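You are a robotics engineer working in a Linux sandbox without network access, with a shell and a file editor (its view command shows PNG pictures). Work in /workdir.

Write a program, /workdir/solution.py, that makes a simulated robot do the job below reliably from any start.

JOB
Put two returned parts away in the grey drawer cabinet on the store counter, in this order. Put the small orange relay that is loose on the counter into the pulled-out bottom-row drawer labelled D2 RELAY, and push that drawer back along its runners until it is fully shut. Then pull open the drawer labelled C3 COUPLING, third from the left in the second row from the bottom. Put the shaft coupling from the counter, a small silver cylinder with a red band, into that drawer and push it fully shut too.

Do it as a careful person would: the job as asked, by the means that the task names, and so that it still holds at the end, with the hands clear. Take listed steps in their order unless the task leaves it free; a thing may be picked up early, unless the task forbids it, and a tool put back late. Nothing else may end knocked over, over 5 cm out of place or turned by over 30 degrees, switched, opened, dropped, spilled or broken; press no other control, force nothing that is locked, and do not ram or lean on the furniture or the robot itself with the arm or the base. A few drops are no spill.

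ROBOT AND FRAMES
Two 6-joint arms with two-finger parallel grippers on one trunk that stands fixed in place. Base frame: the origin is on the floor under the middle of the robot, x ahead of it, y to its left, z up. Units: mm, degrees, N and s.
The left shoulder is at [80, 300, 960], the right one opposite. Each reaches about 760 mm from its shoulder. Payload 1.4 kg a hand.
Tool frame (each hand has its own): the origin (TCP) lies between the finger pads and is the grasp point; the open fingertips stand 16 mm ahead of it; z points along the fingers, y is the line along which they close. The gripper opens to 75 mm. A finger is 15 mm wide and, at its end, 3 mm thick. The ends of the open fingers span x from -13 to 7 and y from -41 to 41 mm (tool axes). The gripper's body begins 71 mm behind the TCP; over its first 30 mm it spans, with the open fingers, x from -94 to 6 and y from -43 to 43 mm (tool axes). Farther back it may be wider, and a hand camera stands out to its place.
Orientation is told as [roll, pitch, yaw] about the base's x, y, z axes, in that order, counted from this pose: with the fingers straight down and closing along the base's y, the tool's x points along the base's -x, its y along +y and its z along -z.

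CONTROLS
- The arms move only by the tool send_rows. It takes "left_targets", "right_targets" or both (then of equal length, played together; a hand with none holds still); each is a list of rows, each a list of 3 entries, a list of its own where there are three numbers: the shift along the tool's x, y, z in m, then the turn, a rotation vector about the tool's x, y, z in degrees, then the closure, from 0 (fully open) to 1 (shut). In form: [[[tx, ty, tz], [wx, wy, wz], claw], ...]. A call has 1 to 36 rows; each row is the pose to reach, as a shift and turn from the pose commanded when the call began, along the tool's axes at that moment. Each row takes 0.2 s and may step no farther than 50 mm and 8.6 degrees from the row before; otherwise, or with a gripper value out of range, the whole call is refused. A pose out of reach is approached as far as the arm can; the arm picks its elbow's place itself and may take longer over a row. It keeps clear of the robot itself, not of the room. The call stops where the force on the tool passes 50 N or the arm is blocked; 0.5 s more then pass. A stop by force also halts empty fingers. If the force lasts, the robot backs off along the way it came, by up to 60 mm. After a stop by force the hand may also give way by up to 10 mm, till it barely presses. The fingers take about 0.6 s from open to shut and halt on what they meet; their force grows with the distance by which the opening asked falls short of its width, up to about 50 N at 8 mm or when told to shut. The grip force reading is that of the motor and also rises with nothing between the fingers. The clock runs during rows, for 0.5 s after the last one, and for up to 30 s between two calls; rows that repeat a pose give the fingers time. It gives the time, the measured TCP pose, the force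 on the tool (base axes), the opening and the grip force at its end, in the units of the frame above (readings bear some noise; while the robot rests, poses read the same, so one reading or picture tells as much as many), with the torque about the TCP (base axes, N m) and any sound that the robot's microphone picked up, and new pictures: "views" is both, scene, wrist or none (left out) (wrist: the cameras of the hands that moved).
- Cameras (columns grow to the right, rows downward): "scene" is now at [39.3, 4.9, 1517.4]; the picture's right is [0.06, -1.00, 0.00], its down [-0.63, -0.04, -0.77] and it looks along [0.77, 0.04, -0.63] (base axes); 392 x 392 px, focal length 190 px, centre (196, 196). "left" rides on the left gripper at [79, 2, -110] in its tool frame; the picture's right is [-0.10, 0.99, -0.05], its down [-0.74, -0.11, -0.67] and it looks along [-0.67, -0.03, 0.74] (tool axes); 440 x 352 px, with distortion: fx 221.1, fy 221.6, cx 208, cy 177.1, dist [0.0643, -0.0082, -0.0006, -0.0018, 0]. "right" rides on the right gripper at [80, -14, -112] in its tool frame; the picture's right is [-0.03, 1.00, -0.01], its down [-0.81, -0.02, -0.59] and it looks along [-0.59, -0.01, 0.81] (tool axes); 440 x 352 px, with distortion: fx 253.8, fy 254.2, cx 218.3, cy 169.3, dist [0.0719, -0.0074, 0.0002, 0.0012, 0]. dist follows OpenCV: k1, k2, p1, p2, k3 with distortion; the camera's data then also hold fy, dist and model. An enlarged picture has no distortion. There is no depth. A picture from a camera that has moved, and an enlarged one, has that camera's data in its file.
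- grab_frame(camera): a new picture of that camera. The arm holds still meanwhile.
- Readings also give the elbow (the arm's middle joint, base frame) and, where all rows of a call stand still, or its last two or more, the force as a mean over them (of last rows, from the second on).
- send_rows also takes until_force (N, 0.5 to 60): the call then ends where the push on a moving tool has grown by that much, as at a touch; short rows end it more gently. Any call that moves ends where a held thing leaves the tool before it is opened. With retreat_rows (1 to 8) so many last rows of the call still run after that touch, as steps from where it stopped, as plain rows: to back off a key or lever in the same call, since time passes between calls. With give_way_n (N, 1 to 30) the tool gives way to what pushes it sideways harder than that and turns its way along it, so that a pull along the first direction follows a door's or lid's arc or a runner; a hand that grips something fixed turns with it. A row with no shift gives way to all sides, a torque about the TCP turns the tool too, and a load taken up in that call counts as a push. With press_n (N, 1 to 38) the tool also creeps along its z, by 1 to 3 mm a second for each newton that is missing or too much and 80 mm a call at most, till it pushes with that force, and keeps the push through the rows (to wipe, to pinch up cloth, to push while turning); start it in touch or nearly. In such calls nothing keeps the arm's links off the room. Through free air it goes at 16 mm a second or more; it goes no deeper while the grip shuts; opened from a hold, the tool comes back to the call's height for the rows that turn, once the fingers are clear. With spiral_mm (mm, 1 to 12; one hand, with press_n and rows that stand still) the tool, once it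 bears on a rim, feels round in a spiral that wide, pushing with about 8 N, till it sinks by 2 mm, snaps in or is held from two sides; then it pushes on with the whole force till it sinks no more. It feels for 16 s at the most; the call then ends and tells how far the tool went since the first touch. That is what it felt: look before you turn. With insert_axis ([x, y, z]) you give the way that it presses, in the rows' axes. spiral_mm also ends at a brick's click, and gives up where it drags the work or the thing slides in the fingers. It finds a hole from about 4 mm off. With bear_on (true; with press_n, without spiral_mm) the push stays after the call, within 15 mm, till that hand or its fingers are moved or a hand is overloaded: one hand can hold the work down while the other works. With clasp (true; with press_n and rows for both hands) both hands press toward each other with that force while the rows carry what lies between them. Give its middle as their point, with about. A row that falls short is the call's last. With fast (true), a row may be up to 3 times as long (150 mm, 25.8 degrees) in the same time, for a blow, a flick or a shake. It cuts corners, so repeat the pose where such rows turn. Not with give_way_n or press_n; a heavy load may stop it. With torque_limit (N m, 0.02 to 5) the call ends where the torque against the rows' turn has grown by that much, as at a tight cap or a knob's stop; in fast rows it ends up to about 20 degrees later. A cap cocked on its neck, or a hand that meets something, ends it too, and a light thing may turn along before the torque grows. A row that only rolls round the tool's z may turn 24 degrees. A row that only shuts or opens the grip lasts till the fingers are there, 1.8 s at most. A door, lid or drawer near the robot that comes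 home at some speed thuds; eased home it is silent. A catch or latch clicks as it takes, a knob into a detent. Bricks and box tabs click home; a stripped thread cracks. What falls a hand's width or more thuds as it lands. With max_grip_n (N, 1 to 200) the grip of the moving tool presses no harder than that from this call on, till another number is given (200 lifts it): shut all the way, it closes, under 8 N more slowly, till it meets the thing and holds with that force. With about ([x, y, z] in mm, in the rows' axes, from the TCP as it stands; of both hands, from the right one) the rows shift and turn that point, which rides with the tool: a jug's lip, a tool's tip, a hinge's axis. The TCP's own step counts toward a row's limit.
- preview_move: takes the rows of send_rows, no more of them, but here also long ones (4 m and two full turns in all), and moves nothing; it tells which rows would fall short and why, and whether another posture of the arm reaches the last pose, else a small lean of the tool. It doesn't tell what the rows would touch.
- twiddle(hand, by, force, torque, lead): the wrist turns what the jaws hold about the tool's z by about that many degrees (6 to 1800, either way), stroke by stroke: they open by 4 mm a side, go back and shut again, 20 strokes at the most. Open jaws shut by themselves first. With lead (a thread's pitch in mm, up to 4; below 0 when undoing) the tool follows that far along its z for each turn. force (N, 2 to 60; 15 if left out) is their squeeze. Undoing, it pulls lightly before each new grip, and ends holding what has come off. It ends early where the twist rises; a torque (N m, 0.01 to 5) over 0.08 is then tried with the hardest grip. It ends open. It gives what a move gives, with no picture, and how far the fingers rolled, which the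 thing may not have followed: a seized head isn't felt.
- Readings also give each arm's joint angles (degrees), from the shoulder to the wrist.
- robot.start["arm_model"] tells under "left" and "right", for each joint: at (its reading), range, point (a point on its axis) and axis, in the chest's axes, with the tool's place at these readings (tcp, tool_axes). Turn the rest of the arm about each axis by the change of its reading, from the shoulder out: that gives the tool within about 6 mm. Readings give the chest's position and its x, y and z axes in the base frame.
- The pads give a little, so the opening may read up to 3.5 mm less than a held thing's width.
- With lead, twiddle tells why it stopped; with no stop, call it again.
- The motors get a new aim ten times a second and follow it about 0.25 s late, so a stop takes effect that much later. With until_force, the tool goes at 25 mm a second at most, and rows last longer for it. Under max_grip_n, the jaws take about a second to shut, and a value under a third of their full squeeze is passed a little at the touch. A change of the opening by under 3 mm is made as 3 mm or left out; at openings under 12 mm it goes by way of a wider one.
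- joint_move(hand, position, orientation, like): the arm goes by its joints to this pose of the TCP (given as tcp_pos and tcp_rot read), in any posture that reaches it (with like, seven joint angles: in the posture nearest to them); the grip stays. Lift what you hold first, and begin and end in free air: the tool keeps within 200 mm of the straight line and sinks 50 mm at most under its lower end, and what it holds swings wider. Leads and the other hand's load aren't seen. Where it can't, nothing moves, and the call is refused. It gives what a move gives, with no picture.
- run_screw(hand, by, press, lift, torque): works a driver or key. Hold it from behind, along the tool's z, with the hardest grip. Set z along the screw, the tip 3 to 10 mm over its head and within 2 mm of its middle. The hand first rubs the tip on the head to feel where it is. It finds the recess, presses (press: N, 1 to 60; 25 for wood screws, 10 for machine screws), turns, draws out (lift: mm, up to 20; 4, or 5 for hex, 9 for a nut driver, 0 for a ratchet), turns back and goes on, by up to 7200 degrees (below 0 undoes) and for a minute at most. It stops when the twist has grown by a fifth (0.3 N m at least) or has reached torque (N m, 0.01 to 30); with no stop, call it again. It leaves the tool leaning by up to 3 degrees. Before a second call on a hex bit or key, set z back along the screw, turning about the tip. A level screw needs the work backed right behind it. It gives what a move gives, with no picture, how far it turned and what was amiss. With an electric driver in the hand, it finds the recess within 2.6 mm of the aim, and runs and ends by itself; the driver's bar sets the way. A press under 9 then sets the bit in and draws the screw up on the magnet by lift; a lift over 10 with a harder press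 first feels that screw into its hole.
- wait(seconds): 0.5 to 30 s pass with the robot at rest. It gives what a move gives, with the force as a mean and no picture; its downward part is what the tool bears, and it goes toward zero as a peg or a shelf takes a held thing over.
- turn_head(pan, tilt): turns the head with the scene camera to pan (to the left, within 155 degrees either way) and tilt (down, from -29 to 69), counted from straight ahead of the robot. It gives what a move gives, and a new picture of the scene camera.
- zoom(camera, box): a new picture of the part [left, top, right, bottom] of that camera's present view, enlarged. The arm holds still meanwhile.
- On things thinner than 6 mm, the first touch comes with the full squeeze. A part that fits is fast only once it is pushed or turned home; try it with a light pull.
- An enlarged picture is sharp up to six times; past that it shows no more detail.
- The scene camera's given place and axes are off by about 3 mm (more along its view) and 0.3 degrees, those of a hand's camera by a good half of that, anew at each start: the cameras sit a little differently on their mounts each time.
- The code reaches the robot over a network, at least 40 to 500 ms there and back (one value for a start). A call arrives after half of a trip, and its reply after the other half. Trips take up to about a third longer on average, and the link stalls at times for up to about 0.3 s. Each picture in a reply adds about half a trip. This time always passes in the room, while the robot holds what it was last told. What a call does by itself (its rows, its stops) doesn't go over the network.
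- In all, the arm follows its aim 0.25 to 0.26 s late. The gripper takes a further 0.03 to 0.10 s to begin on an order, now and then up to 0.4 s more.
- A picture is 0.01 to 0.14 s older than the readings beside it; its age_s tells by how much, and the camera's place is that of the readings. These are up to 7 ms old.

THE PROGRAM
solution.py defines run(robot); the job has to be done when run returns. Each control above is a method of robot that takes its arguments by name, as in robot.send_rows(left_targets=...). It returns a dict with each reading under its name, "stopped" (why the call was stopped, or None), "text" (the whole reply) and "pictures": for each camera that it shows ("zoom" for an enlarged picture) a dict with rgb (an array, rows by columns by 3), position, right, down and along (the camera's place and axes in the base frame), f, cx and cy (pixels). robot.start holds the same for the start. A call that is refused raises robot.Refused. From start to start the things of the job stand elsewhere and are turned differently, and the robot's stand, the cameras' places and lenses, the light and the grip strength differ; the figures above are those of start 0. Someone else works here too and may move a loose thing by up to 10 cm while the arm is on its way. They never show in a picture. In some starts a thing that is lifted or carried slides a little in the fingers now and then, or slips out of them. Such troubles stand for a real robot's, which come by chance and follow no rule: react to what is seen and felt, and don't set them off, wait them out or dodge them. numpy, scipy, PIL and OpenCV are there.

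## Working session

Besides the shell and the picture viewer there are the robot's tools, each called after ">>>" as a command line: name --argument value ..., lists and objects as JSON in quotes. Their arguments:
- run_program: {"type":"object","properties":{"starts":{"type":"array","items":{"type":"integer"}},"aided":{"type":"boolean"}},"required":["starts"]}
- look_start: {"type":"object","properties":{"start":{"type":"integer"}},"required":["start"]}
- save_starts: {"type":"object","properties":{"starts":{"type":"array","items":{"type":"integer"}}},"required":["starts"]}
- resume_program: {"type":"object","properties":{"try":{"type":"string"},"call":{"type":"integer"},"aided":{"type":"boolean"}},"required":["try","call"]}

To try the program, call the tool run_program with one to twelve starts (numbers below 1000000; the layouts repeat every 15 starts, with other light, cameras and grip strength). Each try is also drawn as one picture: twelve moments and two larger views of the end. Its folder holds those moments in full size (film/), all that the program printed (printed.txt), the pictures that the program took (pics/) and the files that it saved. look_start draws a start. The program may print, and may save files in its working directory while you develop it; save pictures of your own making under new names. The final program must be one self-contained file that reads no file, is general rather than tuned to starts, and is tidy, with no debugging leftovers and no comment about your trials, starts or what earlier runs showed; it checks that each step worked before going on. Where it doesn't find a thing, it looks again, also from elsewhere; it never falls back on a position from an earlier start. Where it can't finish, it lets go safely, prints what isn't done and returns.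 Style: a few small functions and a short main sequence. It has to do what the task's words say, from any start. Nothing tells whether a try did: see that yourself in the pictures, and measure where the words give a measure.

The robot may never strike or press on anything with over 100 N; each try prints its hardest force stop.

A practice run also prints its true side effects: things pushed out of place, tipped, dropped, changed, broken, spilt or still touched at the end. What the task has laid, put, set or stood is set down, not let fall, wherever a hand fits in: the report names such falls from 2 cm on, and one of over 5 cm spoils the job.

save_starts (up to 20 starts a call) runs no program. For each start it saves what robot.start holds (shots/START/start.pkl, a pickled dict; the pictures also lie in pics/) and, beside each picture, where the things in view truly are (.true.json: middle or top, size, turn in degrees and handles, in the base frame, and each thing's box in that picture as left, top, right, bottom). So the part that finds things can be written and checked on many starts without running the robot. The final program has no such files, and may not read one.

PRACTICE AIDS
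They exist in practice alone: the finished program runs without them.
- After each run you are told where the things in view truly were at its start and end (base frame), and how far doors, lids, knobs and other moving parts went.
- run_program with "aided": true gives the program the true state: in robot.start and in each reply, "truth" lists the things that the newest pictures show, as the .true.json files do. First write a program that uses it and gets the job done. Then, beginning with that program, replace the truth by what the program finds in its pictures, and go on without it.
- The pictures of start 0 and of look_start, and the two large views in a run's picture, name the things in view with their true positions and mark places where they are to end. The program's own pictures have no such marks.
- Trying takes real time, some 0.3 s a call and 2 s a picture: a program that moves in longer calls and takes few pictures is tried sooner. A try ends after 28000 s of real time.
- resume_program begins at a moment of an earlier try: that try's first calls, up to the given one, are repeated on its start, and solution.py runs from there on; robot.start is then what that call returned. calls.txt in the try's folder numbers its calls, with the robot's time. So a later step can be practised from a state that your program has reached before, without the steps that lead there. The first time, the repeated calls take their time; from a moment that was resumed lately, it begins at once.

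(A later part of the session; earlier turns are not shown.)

View /workdir/tmp/a.png

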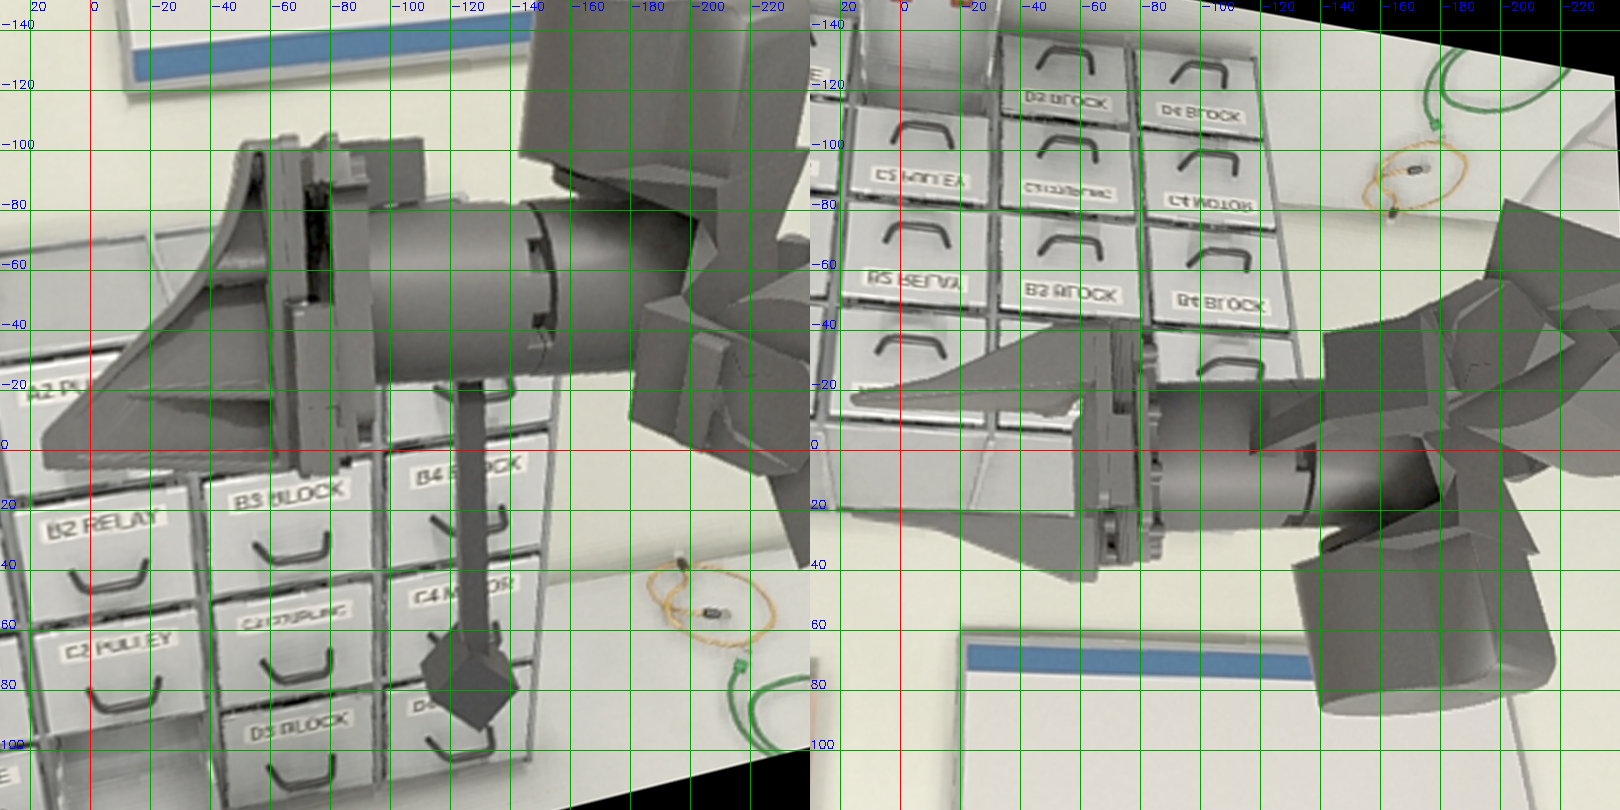

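```bash
cd /workdir && cat dev/core.py
```

```text
"""Put a relay and a shaft coupling away in two drawers of the grey cabinet.

The cabinet's grid of handles is the reference for everything: it places the cabinet in the head
camera's pictures, and corrects the arms' readings in those of the hand cameras. All poses are
planned in the cabinet frame: origin on the counter below the shut handle of D2, x into the
cabinet, y to the left, z up. Units are mm and degrees.
"""
from collections import namedtuple
from contextlib import contextmanager
from itertools import permutations, product

import cv2
import numpy as np
from numpy.linalg import inv, norm
from scipy.ndimage import map_coordinates
from scipy.optimize import differential_evolution, least_squares
from scipy.spatial import cKDTree
from scipy.spatial.transform import Rotation

# The cabinet at its nominal size; its true proportions are measured.
Drawer = namedtuple('Drawer', 'name row column')
D2, C3 = Drawer('D2', 0, 1), Drawer('C3', 1, 2)
COUNTER, TRAVEL, TUBE, FLOOR = 850, 150, 3.6, 18.5
CELLS = np.array([[(0, 150 * (1 - column), 110 * row) for column in range(4)] for row in range(4)])
HANDLE, LABEL = np.array([0, 0, 56]), np.array([28, 0, 86])
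BOW = HANDLE + np.array([(x, side * y, 0) for side in (1, -1) for x, y in
                         ((0, 3), (0, 9), (0.45, 16), (9, 24.8), (14, 26.4), (19, 28))])
BOW_RUN = np.array([(x, side * y, 0) for side in (1, -1) for x, y in 3 * [(0, 1)] + 3 * [(1, 0.3)]])
FIXED_BOXES = [((-2000, -2000, -900), (2000, 2000, 0)), ((28, -2000, 0), (900, 2000, 2000))] + [
    ((-4, -335, z - 4), (28, 185, z + 4)) for z in range(56, 440, 110)]
DRAWER_BOXES = [((-4, -30, 52), (28, 30, 60)), ((28, -68, 14), (32, 68, 111)),  # handle, front
                ((32, 62, 14), (200, 66, 77)), ((32, -66, 14), (200, -62, 77)),  # sides
                ((32, -66, 14), (200, 66, FLOOR)),  # floor
                ((88, 17, FLOOR), (118, 43, 57)), ((88, -43, FLOOR), (118, -17, 57))]  # stock

# The loose parts: nominal size standing, then in each way of lying.
Part = namedtuple('Part', 'name centre yaw size standing')
SIZES = {'relay': [(28, 22, 38), (38, 28, 22), (38, 22, 28)], 'coupling': [(31, 31, 36), (36, 31, 31)]}
CORNERS = np.array(list(product((-0.5, 0.5), repeat=3)))

# The arm: link offsets, and its shape as spheres (x, y, z, radius) by link.
AHEAD = np.array([[0, 0, 1.0], [0, 1, 0], [-1, 0, 0]])  # tool axes with the fingers level
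LINKS = [(0, 0, 0), (20, 0, 0), (0, 0, 264), (245, 0, 60), (74, 0, 0), (0, 0, 0)]
WRIST_TO_TCP = np.array([166.3, 0, -44])
FRICTION = np.array([0.2, 0.5, 0.3, 0.2, 0.25, 0.25])
SPHERES = {1: [(0, 0, z, 42) for z in (60, 130, 200, 264)],
           2: [(x, 0, 60, 40) for x in (40, 110, 180, 245)],
           3: [(37, 0, 25, 35), (74, 0, 65, 42)],
           6: [(-44, 0, z, 32) for z in (-110, -130, -150, -170)] + [(82, -6, -111, 22)]
           + [(x, -4, x / 4 - 129, 8) for x in range(-10, 60, 13)]
           + list(product((3, -28, -60, -92), range(-39, 40, 13), (-74, -87), [4]))}
FINGER = [((4.5, 2.5, 16), (-7.5, 2.5, 16)), ((6.5, 9, -16), (-44, 9, -13)),  # edges of its back
          ((9, 26, -57), (-98, 26, -56)), ((10, 26, -70), (-98, 26, -70))]

# The estimated state: cabinet x, y, z, yaw, width and height factors; the head camera's error;
# for each arm, its joint and tool errors.
HEAD, ARM = slice(6, 12), {'left': slice(12, 21), 'right': slice(21, 30)}
SPREAD = np.array([99, 99, 25, 9, 0.1, 0.1] + 3 * [4] + 3 * [0.3] + 2 * [1.2, 1.8, 1.6, 2.2, 2.4, 2.6, 2, 2, 2])
DRIFT = np.array([0.1, 0.2, 0.2, 0.2, 0.15, 0.15, 0.5, 0.5, 0.5])


class Setback(Exception):
    """A step did not work and may be tried again."""


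# ---------------------------------------------------------------- geometry

def stack(*values):
    return np.stack(np.broadcast_arrays(*values), -1).astype(float)


def turn(axes, *angles):
    angles = stack(*angles)
    turns = Rotation.from_euler(axes, angles.reshape(-1, len(axes)), degrees=True)
    return turns.as_matrix().reshape(*angles.shape[:-1], 3, 3)


def frame(axes, origin):
    pose = np.zeros(np.broadcast_shapes(np.shape(axes)[:-2], np.shape(origin)[:-1]) + (4, 4))
    pose[..., :3, :3], pose[..., :3, 3], pose[..., 3, 3] = axes, origin, 1
    return pose


def shifted(pose, shift):
    return frame(pose[..., :3, :3], pose[..., :3, 3] + shift)


def transform(pose, points):
    return points @ pose[..., :3, :3].swapaxes(-1, -2) + pose[..., None, :3, 3]


def between(start, end):
    """Shift and rotation vector from one pose to another, in the axes of the first."""
    step = inv(start) @ end
    return step[..., :3, 3], Rotation.from_matrix(step[..., :3, :3]).as_rotvec(degrees=True)


def cabinet_pose(state):
    return frame(turn('z', state[..., 3]), state[..., :3])


def lack(wanted, have):
    return np.maximum(wanted - have, 0) ** 2


def cramped(gaps, room):
    """A cost for gaps below the wanted room, which rises steeply near a touch."""
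    return (lack(room, gaps) + 1000 * lack(4, gaps)).sum(-1)


def cheapest(cost, *bounds):
    """The arguments, within their bounds, for which a vectorised cost is lowest."""
    return differential_evolution(lambda x: cost(*x), bounds, popsize=25, maxiter=40, tol=0.002, seed=0,
                                  polish=False, vectorized=True, updating='deferred').x


# ---------------------------------------------------------------- pictures

class View:
    """An undistorted picture; correct(pose, state) turns its camera's read pose into the true one."""

    def __init__(self, world, picture, correct):
        self.world, self.correct, self.rgb = world, correct, np.ascontiguousarray(picture['rgb'])
        self.focal = np.array([picture['f'], picture.get('fy', picture['f'])])
        self.centre = np.array([picture['cx'], picture['cy']]) - 0.5
        self.read = frame(np.transpose([picture[k] for k in ('right', 'down', 'along')]), picture['position'])
        if picture.get('dist') is not None:
            lens = np.vstack([np.c_[np.diag(self.focal), self.centre], (0, 0, 1)])
            self.rgb = cv2.undistort(self.rgb, lens, np.array(picture['dist'], float))
        self.grey = cv2.GaussianBlur(self.rgb.mean(2, dtype=np.float32), (0, 0), 0.6) + 8

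    def pose(self, state=None):
        state = self.world.state if state is None else state
        return inv(cabinet_pose(state)) @ self.correct(self.read, state)

    def project(self, points, state=None):
        """Pixels of points in the cabinet frame, and pixels per mm there."""
        local = transform(inv(self.pose(state)), points)
        gain = self.focal / np.maximum(local[..., 2:], 1)
        return local[..., :2] * gain + self.centre, gain[..., :1]

    def on_level(self, pixels, height):
        """Where the rays through these pixels meet a level plane."""
        pose = self.pose()
        rays = stack(*((pixels - self.centre) / self.focal).T, 1) @ pose[:3, :3].T
        return pose[:3, 3] + rays * (height - pose[2, 3]) / np.minimum(rays[..., 2:], -1e-3)

    def bows(self, cells, state=None):
        """Pixels along the handles of these cells, and the tube's radius across each."""
        scale = self.world.scale(state)[..., None, :]
        points = (cells[:, None] + BOW).reshape(-1, 3) * scale
        pixels, gain = self.project(points, state)
        run = self.project(points + np.tile(BOW_RUN, (len(cells), 1)), state)[0] - pixels
        across = run[..., ::-1] * (1, -1) / (norm(run, axis=-1, keepdims=True) + 1e-9)
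        stretch = np.hypot(1, ((pixels - self.centre) / self.focal * across).sum(-1, keepdims=True))
        return pixels, across * np.maximum(TUBE * gain * stretch, 1)

    def tube(self, pixels, radius):
        """How clearly a short dark tube of that radius, and no long gap, passes through each pixel."""
        def line(at):
            spots = np.array([at + k * radius for k in (-1.7, 1.7, -0.5, 0, 0.5)])
            grey = map_coordinates(self.grey, [spots[..., 1], spots[..., 0]], order=1, cval=8)
            return np.log(grey[:2].min(0) / grey[2:].max(0)).clip(0)

        beyond = 12 * radius[..., ::-1] * (1, -1)
        return (line(pixels) - 1.5 * np.minimum(line(pixels - beyond), line(pixels + beyond))).clip(0)


def surroundings(image, size):
    return cv2.morphologyEx(image, cv2.MORPH_CLOSE, np.ones((size, size)))


def find_grid(view):
    """Rough state of the cabinet from the dark blobs that line up as its handles, or None."""
    dark = np.uint8(view.grey < 0.6 * surroundings(view.grey, 13))
    _, _, stats, blobs = cv2.connectedComponentsWithStats(dark)
    width, height = stats[:, 2:4].T / view.focal[0]
    blobs = blobs[(width > 0.03) & (width < 0.16) & (height < width) & (height > 0.12 * width)]
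    cells = np.delete(CELLS.reshape(-1, 3), D2.column, 0) + BOW.mean(0)
    blue = view.rgb[..., 2] > 1.4 * view.rgb[..., 0] + 15
    tree, old, best = cKDTree(blobs), view.world.state, (9, None)
    for first in CELLS[1:3, 0] + BOW.mean(0):
        for left, right in permutations(transform(cabinet_pose(old), view.on_level(blobs, first[2])), 2):
            span = (left - right) / 450
            yaw, wide = np.degrees(np.arctan2(-span[0], span[1])), norm(span)
            if not (0.6 < wide < 1.5 and np.cos(np.radians(yaw - old[3])) > 0.7):
                continue
            high = wide * np.linspace(0.82, 1.22, 21)
            origin = left - (first * stack(1, wide, high)) @ turn('z', yaw).T
            states = stack(*origin.T, yaw, wide, high, *old[6:])
            scale = stack(1, wide, high)[:, None]
            pixels, gain = view.project(cells * scale, states)
            score = np.exp(-(tree.query(pixels)[0] / gain[..., 0] / 12) ** 2).sum(1)
            if score.max() > best[0]:
                rails = view.project((cells + (22, 0, 60)) * scale, states)[0]
                score -= 30 * map_coordinates(blue, rails.T[::-1], order=0).mean(0)
                best = max(best, (score.max(), states[score.argmax()]), key=lambda b: b[0])
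    note('grid', len(blobs), best[0])  # dev
    return best[1]


def outline(part, eye):
    """Points whose hull is what shows of a part: the whole relay, or the near side of the band."""
    axes = turn('z', part.yaw)
    if part.name == 'relay':
        return part.centre + (CORNERS * part.size) @ axes.T
    axis = axes[:, 2 if part.standing else 0]
    side = np.cross(axis, eye - part.centre)
    side *= part.size[1] / 2 / norm(side)
    angle = np.radians(np.linspace(-69, 69, 13))[:, None]
    arc = part.centre + np.sin(angle) * side + np.cos(angle) * np.cross(side, axis)
    return np.vstack([arc + 4.2 * axis, arc - 4.2 * axis])


def fit_part(view, name, pixels):
    """Yield (misfit, part) for each way in which the part could rest on the counter and cover the pixels."""
    angle = np.linspace(0, 2 * np.pi, 24, endpoint=False)
    normals, eye = np.array([np.cos(angle), np.sin(angle)]), view.pose()[:3, 3]
    extent, guess = (pixels @ normals).max(0) + 1, view.on_level(pixels.mean(0), 18)
    for nominal, yaw in product(SIZES[name], (20, 70, 110, 160)):
        def part(p):
            size = nominal * p[3:] * view.world.scale().mean()
            return Part(name, stack(*p[:2], size[2] / 2), p[2], size, nominal == SIZES[name][0])

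        def misfit(p):
            shown, gain = view.project(outline(part(p), eye))
            return np.r_[((shown @ normals).max(0) - extent) / gain.mean(), 15 * (p[3:] - 1), (p[2] - yaw) / 200]

        fit = least_squares(misfit, [*guess[:2], yaw, 1, 1, 1], x_scale=[1, 1, 5, 0.05, 0.05, 0.05], max_nfev=15)
        yield fit.cost + (0 if part(fit.x).standing else 1.5), part(fit.x)


def find_part(view, name):
    """The named part as it rests on the counter in this view, or None."""
    red, green, blue = np.float32(view.rgb / np.percentile(view.rgb, 75, axis=(0, 1))).transpose(2, 0, 1)
    redness = (red - np.maximum(green, blue)) / (red + 0.1)
    mask = np.uint8(redness > 0.11)
    if name == 'relay':
        solid = surroundings(mask | (blue < 0.52 * surroundings(blue, 91)), 3)
        mask |= cv2.morphologyEx(solid, cv2.MORPH_OPEN, cv2.getStructuringElement(cv2.MORPH_ELLIPSE, (5, 5)))
    labels, fits = cv2.connectedComponents(surroundings(mask, 3))[1], []
    for label in np.flatnonzero(np.bincount(labels[redness > 0.28]) > 20):
        pixels = np.argwhere(labels == label)[:, ::-1]
        spot = view.on_level(pixels.mean(0), 18)
        if spot[0] > -600 and -520 < spot[1] < 350 and view.world.gaps(spot[None], loose=False).min() > 5:
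            fits += fit_part(view, name, pixels)
    misfit, part = min(fits, key=lambda fit: fit[0], default=(np.inf, None))
    note('part', misfit, *(part or [name]))  # dev
    return part if misfit < 25 else None


# ---------------------------------------------------------------- the workplace

class World:
    """What is known of the cabinet, the loose parts and the errors of the robot's readings."""

    def __init__(self, robot):
        self.robot, self.scene = robot, robot.start['pictures']['scene']
        self.out, self.loose, self.depth = {D2: TRAVEL, C3: 0}, {}, 1.0
        self.state, self.cov = np.zeros(len(SPREAD)), np.diag(SPREAD ** 2)
        self.arms = [Arm(self, hand) for hand in ARM]

    def scale(self, state=None):
        return stack(self.depth, *(self.state if state is None else state).T[4:6])

    def at(self, drawer, point, out=None):
        """Where a point of the nominal drawer is, at its present or the given extension."""
        out = self.out[drawer] if out is None else out
        return (CELLS[drawer.row, drawer.column] + point) * self.scale() - (out, 0, 0)

    def gaps(self, points, radii=0, loose=True):
        """Least distance from a set of spheres to each obstacle; negative inside it."""
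        boxes = [FIXED_BOXES * self.scale()] + [self.at(d, DRAWER_BOXES) for d in self.out if self.out[d] > 5]
        boxes += [[p.centre + CORNERS[[0, -1]] * (p.size[0] + 4)] for p in self.loose.values() if loose]
        points, gaps = np.ascontiguousarray(np.moveaxis(points, -1, -2), np.float32), []
        for low, high in np.float32(np.concatenate(boxes))[..., None]:
            beyond = np.maximum(low - points, points - high)
            gaps.append((norm(beyond.clip(0), axis=-2) + beyond.max(-2).clip(None, 0) - radii).min(-1))
        return np.stack(gaps, -1)

    def picture(self, low, high, tiles=1):
        """An enlarged view, from the head, of the space between two corners."""
        def correct(read, state):
            return read @ frame(turn('xyz', *state[..., HEAD].T[3:]), state[..., HEAD][..., :3])

        pixels = View(self, self.scene, correct).project(np.array(list(product(*zip(low, high)))))[0]
        full = len(self.scene['rgb'])
        side = int(np.clip(np.ptp(pixels, axis=0).max() / tiles, full / 6, full // tiles))
        corner = np.clip((pixels.min(0) + pixels.max(0) - side * tiles) / 2, 0, full - side * tiles)
        lefts, tops = (range(int(c), int(c) + side * tiles, side) for c in corner)
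< truncated lines 292-486 >
...move', goal[:3, 3], first, _, self.pose[:3, 3] - goal[:3, 3], pose=self.pose, state=self.world.state)  # dev
        return norm(between(self.pose, goal)[0])

    @contextmanager
    def reaching(self, *poses):
        """Go through these poses to the last, and come back the same way whatever happens there."""
        way_back = []
        try:
            for pose in poses:
                way_back.append(self.pose)
                if self.move(pose, within=2 if pose is poses[-1] else 3, speed=50) > 15:
                    raise Setback('the hand is held up on its way')
            yield
        finally:
            for pose in reversed(way_back):
                self.move(pose, within=10, speed=50)

    def grip(self, opening):
        self.claw = float(np.clip(1 - opening / 75, 0, 1))
        self.send(np.array(2 * [self.aim]), max_grip_n=35)

    def look(self, lost=False):
        """Take a picture from the hand and correct the arm by it; when lost, search widely first."""
        world, q, errors = self.world, self.q, ARM[self.hand]
        picture = world.robot.grab_frame(camera=self.hand)['pictures'][self.hand]
        view = View(world, picture, lambda read, x: self.chain(q, x[..., errors])[-1] @ inv(self.chain(q)[-1]) @ read)
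        world.cov[errors, errors] += np.diag(DRIFT ** 2)
        if not lost:
            return view, world.refine(view, 12)
        wrist = np.array(list(product(np.arange(-12, 12, 0.5), np.arange(-10, 10, 0.8), (-5, 0, 5))))
        states = np.tile(world.state, (len(wrist), 1))
        states[:, errors][:, 3:6] += wrist
        cells = np.array(CELLS, float)
        for drawer, out in world.out.items():
            cells[drawer.row, drawer.column, 0] -= out / world.depth
        score = view.tube(*view.bows(cells.reshape(-1, 3), states)).clip(0, 1).sum(1) - (wrist ** 2).sum(1) / 20
        return view, world.refine(view, 45, states[score.argmax()])

    def park(self):
        """Stand the arm clear of the work and of the head's view of it."""
        sights = stack(*np.transpose([(x, y, z) for y in range(-330, 200, 65) for x, z in
                                      ((-400, 0), (-280, 0), (-160, 30), (0, 56), (0, 220), (0, 400))]))
        eye = (inv(cabinet_pose(self.world.state)) @ (*self.world.scene['position'], 1))[:3]
        sights = (sights - eye) / norm(sights - eye, axis=1, keepdims=True)

        def posture(outward, shoulder):
            return stack(self.side * outward, shoulder, -15 - shoulder, 55, 0, 0)

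        def cost(outward, shoulder):
            centres, radii = self.spheres(posture(outward, shoulder), 75)
            centres, radii = centres[:, radii > 0] - eye, radii[radii > 0]
            aside = np.sqrt((centres ** 2).sum(-1) - (centres @ sights.T).max(-1).clip(0) ** 2) - radii
            return (self.crowding(posture(outward, shoulder), 75, 70) + lack(30, aside).sum(1) / 4
                    + abs(outward - 30) + 3 * abs(shoulder + 30) + 10)

        goal = posture(*cheapest(cost, (-15, 125), (-40, 35)))
        if abs(goal - self.q).max() > 6:
            self.travel(goal)

    def rise(self):
        """Lift the hand straight up from where it starts, which may be below the counter's edge."""
        x, y, z = self.chain(self.q)[-1][:3, 3]
        goal = frame(turn('y', 65) @ AHEAD, (x - 10, y, max(z, 1070)))
        self.move(inv(cabinet_pose(self.world.state)) @ goal, within=30, speed=150)


# ---------------------------------------------------------------- plans

def lookout(arm, spot, dip):
    """Take the hand near that spot, turned to the middle of the cabinet."""
    def pose(x, y, z):
        return frame(turn('ZY', np.degrees(np.arctan2(-75 - y, 100 - x)), dip) @ AHEAD, stack(x, y, z))

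    place = cheapest(lambda *p: arm.cost(pose(*p), 75, 60) + norm(stack(*p) - spot, axis=-1) + 10,
                     *((c - 150, c + 150) for c in spot))
    arm.travel(arm.joints(pose(*place))[0])


def hover(pose):
    """The pose from which a part on the counter is approached."""
    return shifted(pose, (0, 0, 25) - 60 * pose[..., :3, 2])


def grip_height(part):
    return max(part.size[2] - 3, 19)


def plan_grasp(arm, part, dip):
    """A pose that takes the part by its top with the fingers near that dip, and the opening for it."""
    def pose(heading, slope):
        return frame(turn('ZY', heading, slope) @ AHEAD, (*part.centre[:2], grip_height(part)))

    def cost(heading, slope, opening):
        skew = 0 if part.name == 'coupling' and part.standing else (heading - part.yaw + 45) % 90 - 45
        return (arm.cost(pose(heading, slope), opening, 15) + arm.cost(hover(pose(heading, slope)), opening, 20)
                + 0.5 * skew ** 2 + 0.1 * (slope - dip) ** 2 + 10)

    for opening in (70, part.size[0] + 16):
        grasp = pose(*cheapest(lambda *p: cost(*p, opening), (-110, 110), (35, 90)))
        if arm.fits(grasp, opening) and arm.fits(hover(grasp), opening, 8):
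            return grasp, opening
    return None, None


def plan_release(arm, drawer, part, height, dip=None):
    """A pose that stands the part, held at that height and dip, on a free spot of the drawer's floor."""
    opening = part.size[0] + 8

    def foot(x, y):
        return arm.world.at(drawer, stack(x, y, FLOOR))

    def pose(x, y, heading, slope, fall):
        return frame(turn('ZY', heading, slope) @ AHEAD, foot(x, y) + stack(0, 0, height + fall))

    def cost(x, y, heading, slope, fall):
        release, tilt = pose(x, y, heading, slope, fall), lack(40, slope) if dip is None else (slope - dip) ** 2
        around = arm.world.gaps(foot(x, y)[:, None] + [(0, 0, 30), (0, 0, 90)], part.size[0] / 2 + 1)
        return (arm.cost(release, opening, 9) + arm.cost(shifted(release, (0, 0, 25)), opening, 9) / 2
                + arm.cost(shifted(release, (0, 0, 55)), opening, 9) / 2
                + 2 * cramped(around, 8) + 5 * fall + lack(fall, 12) + 0.3 * tilt + 10)

    zones = [cheapest(cost, depth, (-45, 45), (-90, 90), (5, 85), (0, 60)) for depth in ((45, 100), (100, 160))]
    best = zones[cost(*np.transpose(zones)).argmin()]
    note('release', best, cost(*np.transpose(zones)), arm.joints(pose(*best))[1], arm.world.gaps(*arm.spheres(arm.joints(pose(*best))[0], opening))[1:13])  # dev
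    return pose(*best)


def dip_of(pose):
    return np.degrees(np.arctan2(-pose[2, 2], -pose[2, 0]))


# ---------------------------------------------------------------- actions

def ready_arm(world, drawer):
    """The arm nearer to the drawer, corrected by pictures of the cabinet."""
    handle = world.at(drawer, HANDLE, 0)
    arm = min(world.arms, key=lambda a: norm(a.links(a.q)[0, :3, 3] - handle))
    world.clear_view()
    fixes = 0
    for spot in ((-270, 90, 250), (-190, 130, 190), (-320, 40, 280), (-220, 0, 250)):
        lookout(arm, np.multiply(spot, (1, arm.side, 1)) + (0, handle[1], 0), 45)
        fixes += arm.look(lost=not fixes)[1]
        if fixes == 2:
            return arm
    raise Setback(f'the {arm.hand} camera does not show the cabinet')


def search(arm, name):
    """Look for a part from the head, then more widely, then from the hand."""
    world = arm.world
    world.clear_view()
    for low, high, tiles in (((-440, -300, 0), (0, 100, 0), 2), ((-560, -520, 0), (20, 350, 0), 3)):
        view = world.picture(low, high, tiles)
        world.loose = {other: part for other in SIZES if (part := find_part(view, other))}
        if name in world.loose:
            return world.loose.pop(name)
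    for spot in product((-330, -220), (-230, 30), [190]):
        lookout(arm, spot, 75)
        if part := find_part(arm.look()[0], name):
            return part
    raise Setback(f'the {name} is not to be seen on the counter')


def pick(arm, part, grasp, opening):
    """Check from close by that the part is still there, take it and lift it."""
    arm.grip(opening)
    arm.travel(arm.joints(shifted(hover(grasp), (0, 0, 10)))[0])
    arm.move(hover(grasp))
    view = arm.look()[0]
    seen = find_part(view, part.name)
    if not seen or norm(seen.centre - part.centre) > 20:
        raise Setback(f'the {part.name} is no longer where it was seen')
    sight, off = seen.centre - view.pose()[:3, 3], seen.centre - part.centre
    grasp = shifted(grasp, off - sight * (off @ sight) / (sight @ sight))
    note('grasp', off, grasp[:3, 3], dip_of(grasp), arm.joints(grasp)[0])  # dev
    with arm.reaching(shifted(grasp, (0, 0, 20) - 15 * grasp[:3, 2]), grasp):
        arm.grip(0)
        note('gripped', arm.width, pose=arm.pose, state=arm.world.state)  # dev
        if not part.size[:2].min() - 7 < arm.width < part.size[:2].max() + 5:
            arm.grip(opening)
            raise Setback(f'the fingers did not close on the {part.name}')
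        arm.held = part, grip_height(part) + arm.pose[2, 3] - grasp[2, 3], dip_of(arm.pose)


def release(arm, *poses):
    """Carry the held part to the first pose, lower it through the others and let it go."""
    arm.travel(arm.joints(poses[0])[0])
    arm.look()
    arm.move(poses[0])
    with arm.reaching(*poses[1:]):
        note('letgo', arm.width, pose=arm.pose, state=arm.world.state)  # dev
        arm.held = None
        arm.grip(arm.width + 10)


def set_aside(arm):
    """Stand the held part on the counter, clear of where the drawers come out."""
    _, height, dip = arm.held

    def pose(x, y, heading):
        return frame(turn('ZY', heading, dip) @ AHEAD, stack(x, y, height - 1))

    def cost(x, y, heading):
        return arm.cost(pose(x, y, heading), 70, 30) + arm.cost(hover(pose(x, y, heading)), 70, 30) + abs(x + 150) / 2

    with supposing_open(arm.world, C3):
        spot = pose(*cheapest(cost, (-260, -100), (-340, 60), (-60, 60)))
    release(arm, shifted(spot, (0, 0, 60)), spot)


@contextmanager
def supposing_open(world, drawer):
    out, world.out[drawer] = world.out[drawer], max(world.out[drawer], 0.97 * TRAVEL * world.depth)
    try:
        yield
    finally:
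        world.out[drawer] = out


def slide(arm, drawer, target):
    """Pull the drawer by its handle, or push it by its front, toward that extension."""
    world = arm.world
    pulling, stroke = target > world.out[drawer], stack(world.out[drawer] - target, 0, 0)
    point, ahead, opening = (HANDLE, 0, 36) if pulling else (LABEL, 16, 0)

    def pose(dip, heading, roll):
        axes = turn('YZX', dip, heading, 90 * np.sign(roll)) @ AHEAD
        return frame(axes, world.at(drawer, point) - ahead * axes[..., 2])

    def cost(dip, heading, roll):
        stops = (-45, 0, 0), stroke / 2, np.minimum(stroke, world.out[drawer]), (0, 0, 0)
        return (sum(arm.cost(shifted(pose(dip, heading, roll), s), opening, 20) for s in stops)
                + 0.2 * (dip ** 2 + heading ** 2))

    touch = pose(*cheapest(cost, (-10, 45), (-40, 40), (-1, 1)))
    note('slide', drawer.name, target, touch[:3, 2], *arm.joints(touch), *arm.joints(shifted(touch, stroke)))  # dev
    arm.grip(opening)
    arm.travel(arm.joints(shifted(touch, (-70, 0, 0)))[0])
    for back in (45, 25):
        arm.look()
        arm.move(shifted(touch, (-back, 0, 0)))
    try:
        if pulling:
            arm.move(touch, within=2.5)
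            arm.grip(0)
            note('handle', arm.width)  # dev
            if not 2 < arm.width < 14:
                raise Setback(f'the fingers did not close on the handle of {drawer.name}')
        arm.move(shifted(touch, stroke), within=np.inf, speed=50, until_force=35)
        world.out[drawer] = max(world.out[drawer] + touch[0, 3] - arm.pose[0, 3], 0.1)
    finally:
        arm.grip(opening)
        arm.move(shifted(arm.pose, (-60, 0, 0)), within=20)


def pull_open(arm, drawer):
    full = TRAVEL * arm.world.depth
    if arm.world.measure(drawer) < 0.88 * full:
        slide(arm, drawer, full + 4)
        if arm.world.measure(drawer) < 0.88 * full:
            raise Setback(f'{drawer.name} did not come out far enough')


def push_shut(arm, drawer):
    for beyond in (6, 14, 24):
        if arm.world.measure(drawer) < 1.5:
            arm.world.out[drawer] = 0
            return
        slide(arm, drawer, -beyond)
    raise Setback(f'{drawer.name} does not go home')


def make_way(arm, drawer, name):
    """Move the part if the open drawer would keep the hand from it."""
    if not arm.held:
        part = search(arm, name)
        with supposing_open(arm.world, drawer):
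            dip = dip_of(plan_release(arm, drawer, part, grip_height(part)))
            grasp, opening = plan_grasp(arm, part, dip)
            if opening and arm.fits(hover(grasp), opening, 15) and abs(dip_of(grasp) - dip) < 20:
                return
        grasp, opening = plan_grasp(arm, part, 55)
        if not opening:
            raise Setback(f'the hand cannot get at the {name}')
        pick(arm, part, grasp, opening)
    set_aside(arm)


def put_in(arm, drawer, name):
    """Take the part from the counter and stand it in the open drawer."""
    if not arm.held:
        pull_open(arm, drawer)
        part = search(arm, name)
        grasp, opening = plan_grasp(arm, part, dip_of(plan_release(arm, drawer, part, grip_height(part))))
        if not opening:
            slide(arm, drawer, 20)
            make_way(arm, drawer, name)
            raise Setback(f'{drawer.name} was in the way of the {name}')
        pick(arm, part, grasp, opening)
    spot = plan_release(arm, drawer, *arm.held)
    back = min(arm.world.at(drawer, (85, 0, 0))[0] - spot[0, 3], 0)
    release(arm, shifted(spot, (back, 0, 120)), shifted(spot, (back / 5, 0, 55)), shifted(spot, (0, 0, 40)), spot)


def find_cabinet(world):
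    pan = world.robot.start['head pan, tilt'][0]
    if not any(world.survey(float(np.clip(pan + aside, -150, 150))) for aside in (0, -30, 30, -70, 70)):
        raise Setback('the grey cabinet is not in sight')
    world.depth = np.clip(world.measure(D2) / (0.98 * TRAVEL), 0.88, 1.14)


def persist(action, *arguments):
    """Do an action, beginning it again after each setback, a few times at most."""
    for tries_left in reversed(range(6)):
        try:
            return action(*arguments)
        except Setback as setback:
            if not tries_left:
                raise
            print(f'Trying again: {setback}.')
            note('SETBACK', str(setback))  # dev


def run(robot):
    world = World(robot)
    left_to_do = ['put the relay into D2', 'shut D2', 'put the coupling into C3', 'shut C3']
    try:
        for arm in world.arms:
            persist(arm.rise)
        persist(find_cabinet, world)
        for name, drawer in (('relay', D2), ('coupling', C3)):
            arm = persist(ready_arm, world, drawer)
            if drawer is C3:
                persist(make_way, arm, drawer, name)
            persist(put_in, arm, drawer, name)
            left_to_do.pop(0)
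            persist(push_shut, arm, drawer)
            left_to_do.pop(0)
    except (Setback, robot.Refused) as reason:
        print(f'Stopped, as {reason}. Not done: {", ".join(left_to_do)}.')
```

```bash
cd /workdir && cat dev/build.sh dev/devlog.py tmp/ed.py tmp/p1.py tmp/tr.py tmp/show.py tmp/mont.py dev/truth.py; ls runs dev tmp shots
```

```text
cd /workdir
if [ "$1" = final ]; then grep -v '# dev$' dev/core.py > solution.py; else cat dev/core.py dev/devlog.py > solution.py; fi
cat dev/core.py dev/devlog.py > dev/sol.py


import pickle, time, traceback
NOTES, CALLS, TRUTH = [], [], {}
def _fmt(v):
    if isinstance(v, (float, np.floating)): return f'{v:.2f}'
    if isinstance(v, np.ndarray): return '[' + ' '.join(f'{x:.1f}' if abs(x) > 1.3 or abs(x) < .7 else f'{x:.3f}' for x in v.ravel()) + ']'
    return str(v)
def note(*a, **k):
    if 'view' in k:
        v = k.pop('view'); k['rgb'] = v.rgb; k['px'] = v.bows(CELLS.reshape(-1, 3), k['state'])[0]
    if 'state' in k: k['state'] = k['state'].copy()
    NOTES.append((len(CALLS), ' '.join(map(_fmt, a)), k, dict(TRUTH)))
    if ECHO: print(NOTES[-1][0], NOTES[-1][1])
ECHO = False
class Recorder:
    def __init__(self, robot): self._r, self.start, self.Refused = robot, robot.start, robot.Refused
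    def __getattr__(self, name):
        def call(**k):
            r = getattr(self._r, name)(**k)
            CALLS.append((name, k, r))
            if r.get('truth'): TRUTH['now'] = r['truth']
            return r
        return call
_run = run
def run(robot):
    t = time.process_time()
    try:
        _run(Recorder(robot))
    except Exception:
        print(traceback.format_exc()[-900:])
    note('cpu', time.process_time() - t)
    open('notes.txt', 'w').write('\n'.join(f'{n[0]} {n[1]}' for n in NOTES) + '\n')
    pickle.dump(dict(start=robot.start, calls=CALLS, notes=NOTES), open('log.pkl', 'wb'))
def edit(*pairs, f='/workdir/dev/core.py'):
    s=open(f).read()
    for a,b in zip(pairs[::2],pairs[1::2]):
        assert s.count(a)==1,(s.count(a),a)
        s=s.replace(a,b)
    open(f,'w').write(s)
    import os; os.system('sh /workdir/dev/build.sh')
import sys,time; sys.path[:0]=['dev','tmp']
import sol; from sol import *
from vis0 import true_cab
from truth import load
sol.ECHO=True
class R: pass
def mk(s):
    d,t=load(s); r=R(); r.start=d; w=World(r); c=true_cab(s)
    w.state[:6]=c[0],c[1],t['z0'],c[3],c[5],c[6]; w.depth=c[4]; w.out={D2:c[7],C3:0}
    P={}
    for n,k in (('relay','relay'),('coupling','coup')):
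        P[n]=Part(n,(inv(cabinet_pose(w.state))@(*t[k]['centre'],1))[:3],t[k]['yaw']-c[3],np.array(t[k]['size']),True)
    return w,P
if __name__=='__main__':
  for s in range(15):
    w,P=mk(s)
    for n,dr in (('relay',D2),('coupling',C3)):
        if dr is C3: w.out={D2:0,C3:150*w.depth}
        w.loose={'coupling':P['coupling']} if dr is D2 else {}
        arm=min(w.arms,key=lambda a:norm(a.links(a.q)[0,:3,3]-w.at(dr,HANDLE,0)))
        assert abs(arm.joints(arm.pose)[0]-arm.q).max()<.5
        t=time.time(); print(s,n,arm.hand,end=' ')
        rel=plan_release(arm,dr,P[n],grip_height(P[n])); t1=time.time()
        g,o=plan_grasp(arm,P[n],dip_of(rel))
        print('      ',P[n].centre.round(),o and (round(dip_of(g)),round(np.degrees(np.arctan2(-g[0,1],g[1,1]))),o),round(t1-t,1),round(time.time()-t1,1))
import sys; sys.path[:0]=['dev','tmp']
from show import *
from sol import *
np.set_printoptions(precision=1,suppress=True,linewidth=170)
L=load(sys.argv[1]); st=[k['state'] for _,_,k,_ in L['notes'] if 'state' in k][-1]
Ti=inv(cabinet_pose(st)); last=None
for i,(n,k,r) in enumerate(L['calls'],1):
    if r.get('truth'):
        o=[f"{t['name'][:7]}{(Ti@(*t['centre'],1))[:3].round()}t{t['tilt']}y{t['yaw']:.0f}" for t in r['truth'] if 'relay' in t['name'] or 'coupling' in t['name']]
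        if o!=last and int(sys.argv[2])<=i<=int(sys.argv[3]): print(i,*o)
        last=o
"""show.py run_dir call_numbers... : pictures of those calls (1-based), with handle overlay where refined"""
import sys,pickle,cv2,numpy as np,glob; sys.path[:0]=['dev','tmp']
from mont import mont
def load(r): return pickle.load(open(sorted(glob.glob(f'runs/{r}'))[-1]+'/log.pkl','rb'))
def pic(L,n):
    for i,txt,k,_ in L['notes']:
        if i==n and 'rgb' in k:
            z=2 if len(k['rgb'])<500 else 1
            im=cv2.resize(k['rgb'][:,:,::-1].copy(),None,fx=z,fy=z,interpolation=cv2.INTER_CUBIC)
            for p in np.clip(((k['px']+.5)*z-.5)*16,-1e6,1e6).astype(int): cv2.circle(im,tuple(map(int,p)),24,(0,255,0),-1,cv2.LINE_AA,4)
            return im
    return list(L['calls'][n-1][2]['pictures'].values())[0]['rgb'][:,:,::-1].copy()
if __name__=='__main__':
    ims=[];lab=[]
    for a in sys.argv[1:]:
        if 'start' in a: L=load(a); r=a
        else: ims.append(pic(L,int(a))); lab.append(r+' '+a)
    mont(ims,'tmp/a.png',min(3,len(ims)),560,lab)
import sys,cv2,numpy as np,os
def mont(ims,out,cols=3,size=588,labels=None):
    t=[]
    for i,im in enumerate(ims):
        s=size/max(im.shape[:2])
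        im=cv2.resize(im,None,fx=s,fy=s,interpolation=cv2.INTER_CUBIC if s>1 else cv2.INTER_AREA)
        if im.ndim==2: im=cv2.cvtColor(im,cv2.COLOR_GRAY2BGR)
        if labels: cv2.putText(im,labels[i],(3,15),0,0.5,(0,0,255),1)
        t.append(im)
    h=max(i.shape[0] for i in t); w=max(i.shape[1] for i in t)
    t=[cv2.copyMakeBorder(i,0,h-i.shape[0],0,w-i.shape[1],0) for i in t]
    while len(t)%cols: t.append(t[0]*0)
    cv2.imwrite(out,np.vstack([np.hstack(t[i:i+cols]) for i in range(0,len(t),cols)]))
if __name__=='__main__':
    fs=sys.argv[4:]
    mont([cv2.imread(f) for f in fs],sys.argv[1],int(sys.argv[2]),int(sys.argv[3]),[f.replace('runs/','').replace('/pics','').replace('.png','') for f in fs])
import json,pickle,numpy as np
def load(s):
    T={}
    for c in ['scene','left','right']:
        for t in json.load(open(f'/workdir/shots/{s%15}/pics/000_{c}.true.json'))['things']: T[t['name']]=t
    d=pickle.load(open(f'/workdir/shots/{s%15}/start.pkl','rb'))
    D=T['electrics cabinet drawer d-two'];C=T['electrics cabinet drawer c-three']
    v=np.array(D['centre'])-D['handles'][0]+np.array(C['centre'])-C['handles'][0]
    yaw=np.degrees(np.arctan2(v[1],v[0]))*.4+.6*np.degrees(np.arctan2(-D['axis'][1],-D['axis'][0]))
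    return d,dict(T=T,D=D,C=C,yaw=yaw,relay=T['timer relay'],coup=T['shaft coupling'],z0=T['timer relay']['foot_top_z'][0],travel=D['shut_open'][1])
dev:
arm0.py
build.sh
core.py
devlog.py
ex1.py
ex2.py
ex3.py
ex4.py
kin.py
sol.py
truth.py
vis0.py

runs:
002_start1
004_start0
005_start9
006_start0
006_start1
006_start10
006_start11
006_start2
006_start3
006_start4
006_start5
006_start6
006_start7
006_start8
006_start9
007_start3
007_start7
008_start8
009_start9
010_start0

shots:
0
1
10
1005
11
12
13
14
15
16
17
18
19
2
20
21
22
23
24
25
26
27
28
29
3
30
31
32
33
34
35
36
4
40
5
50006
6
7
8
9

tmp:
a.png
b.png
ed.py
f1.py
f2.py
f3.py
f4.py
f5.py
g1.py
g2.py
g3.py
keep.pkl
lst.py
m0.png
m1.png
m2.png
mont.py
p1.py
p2.py
p3.py
pnp.pkl
reach.py
show.py
tr.py
v.py
```

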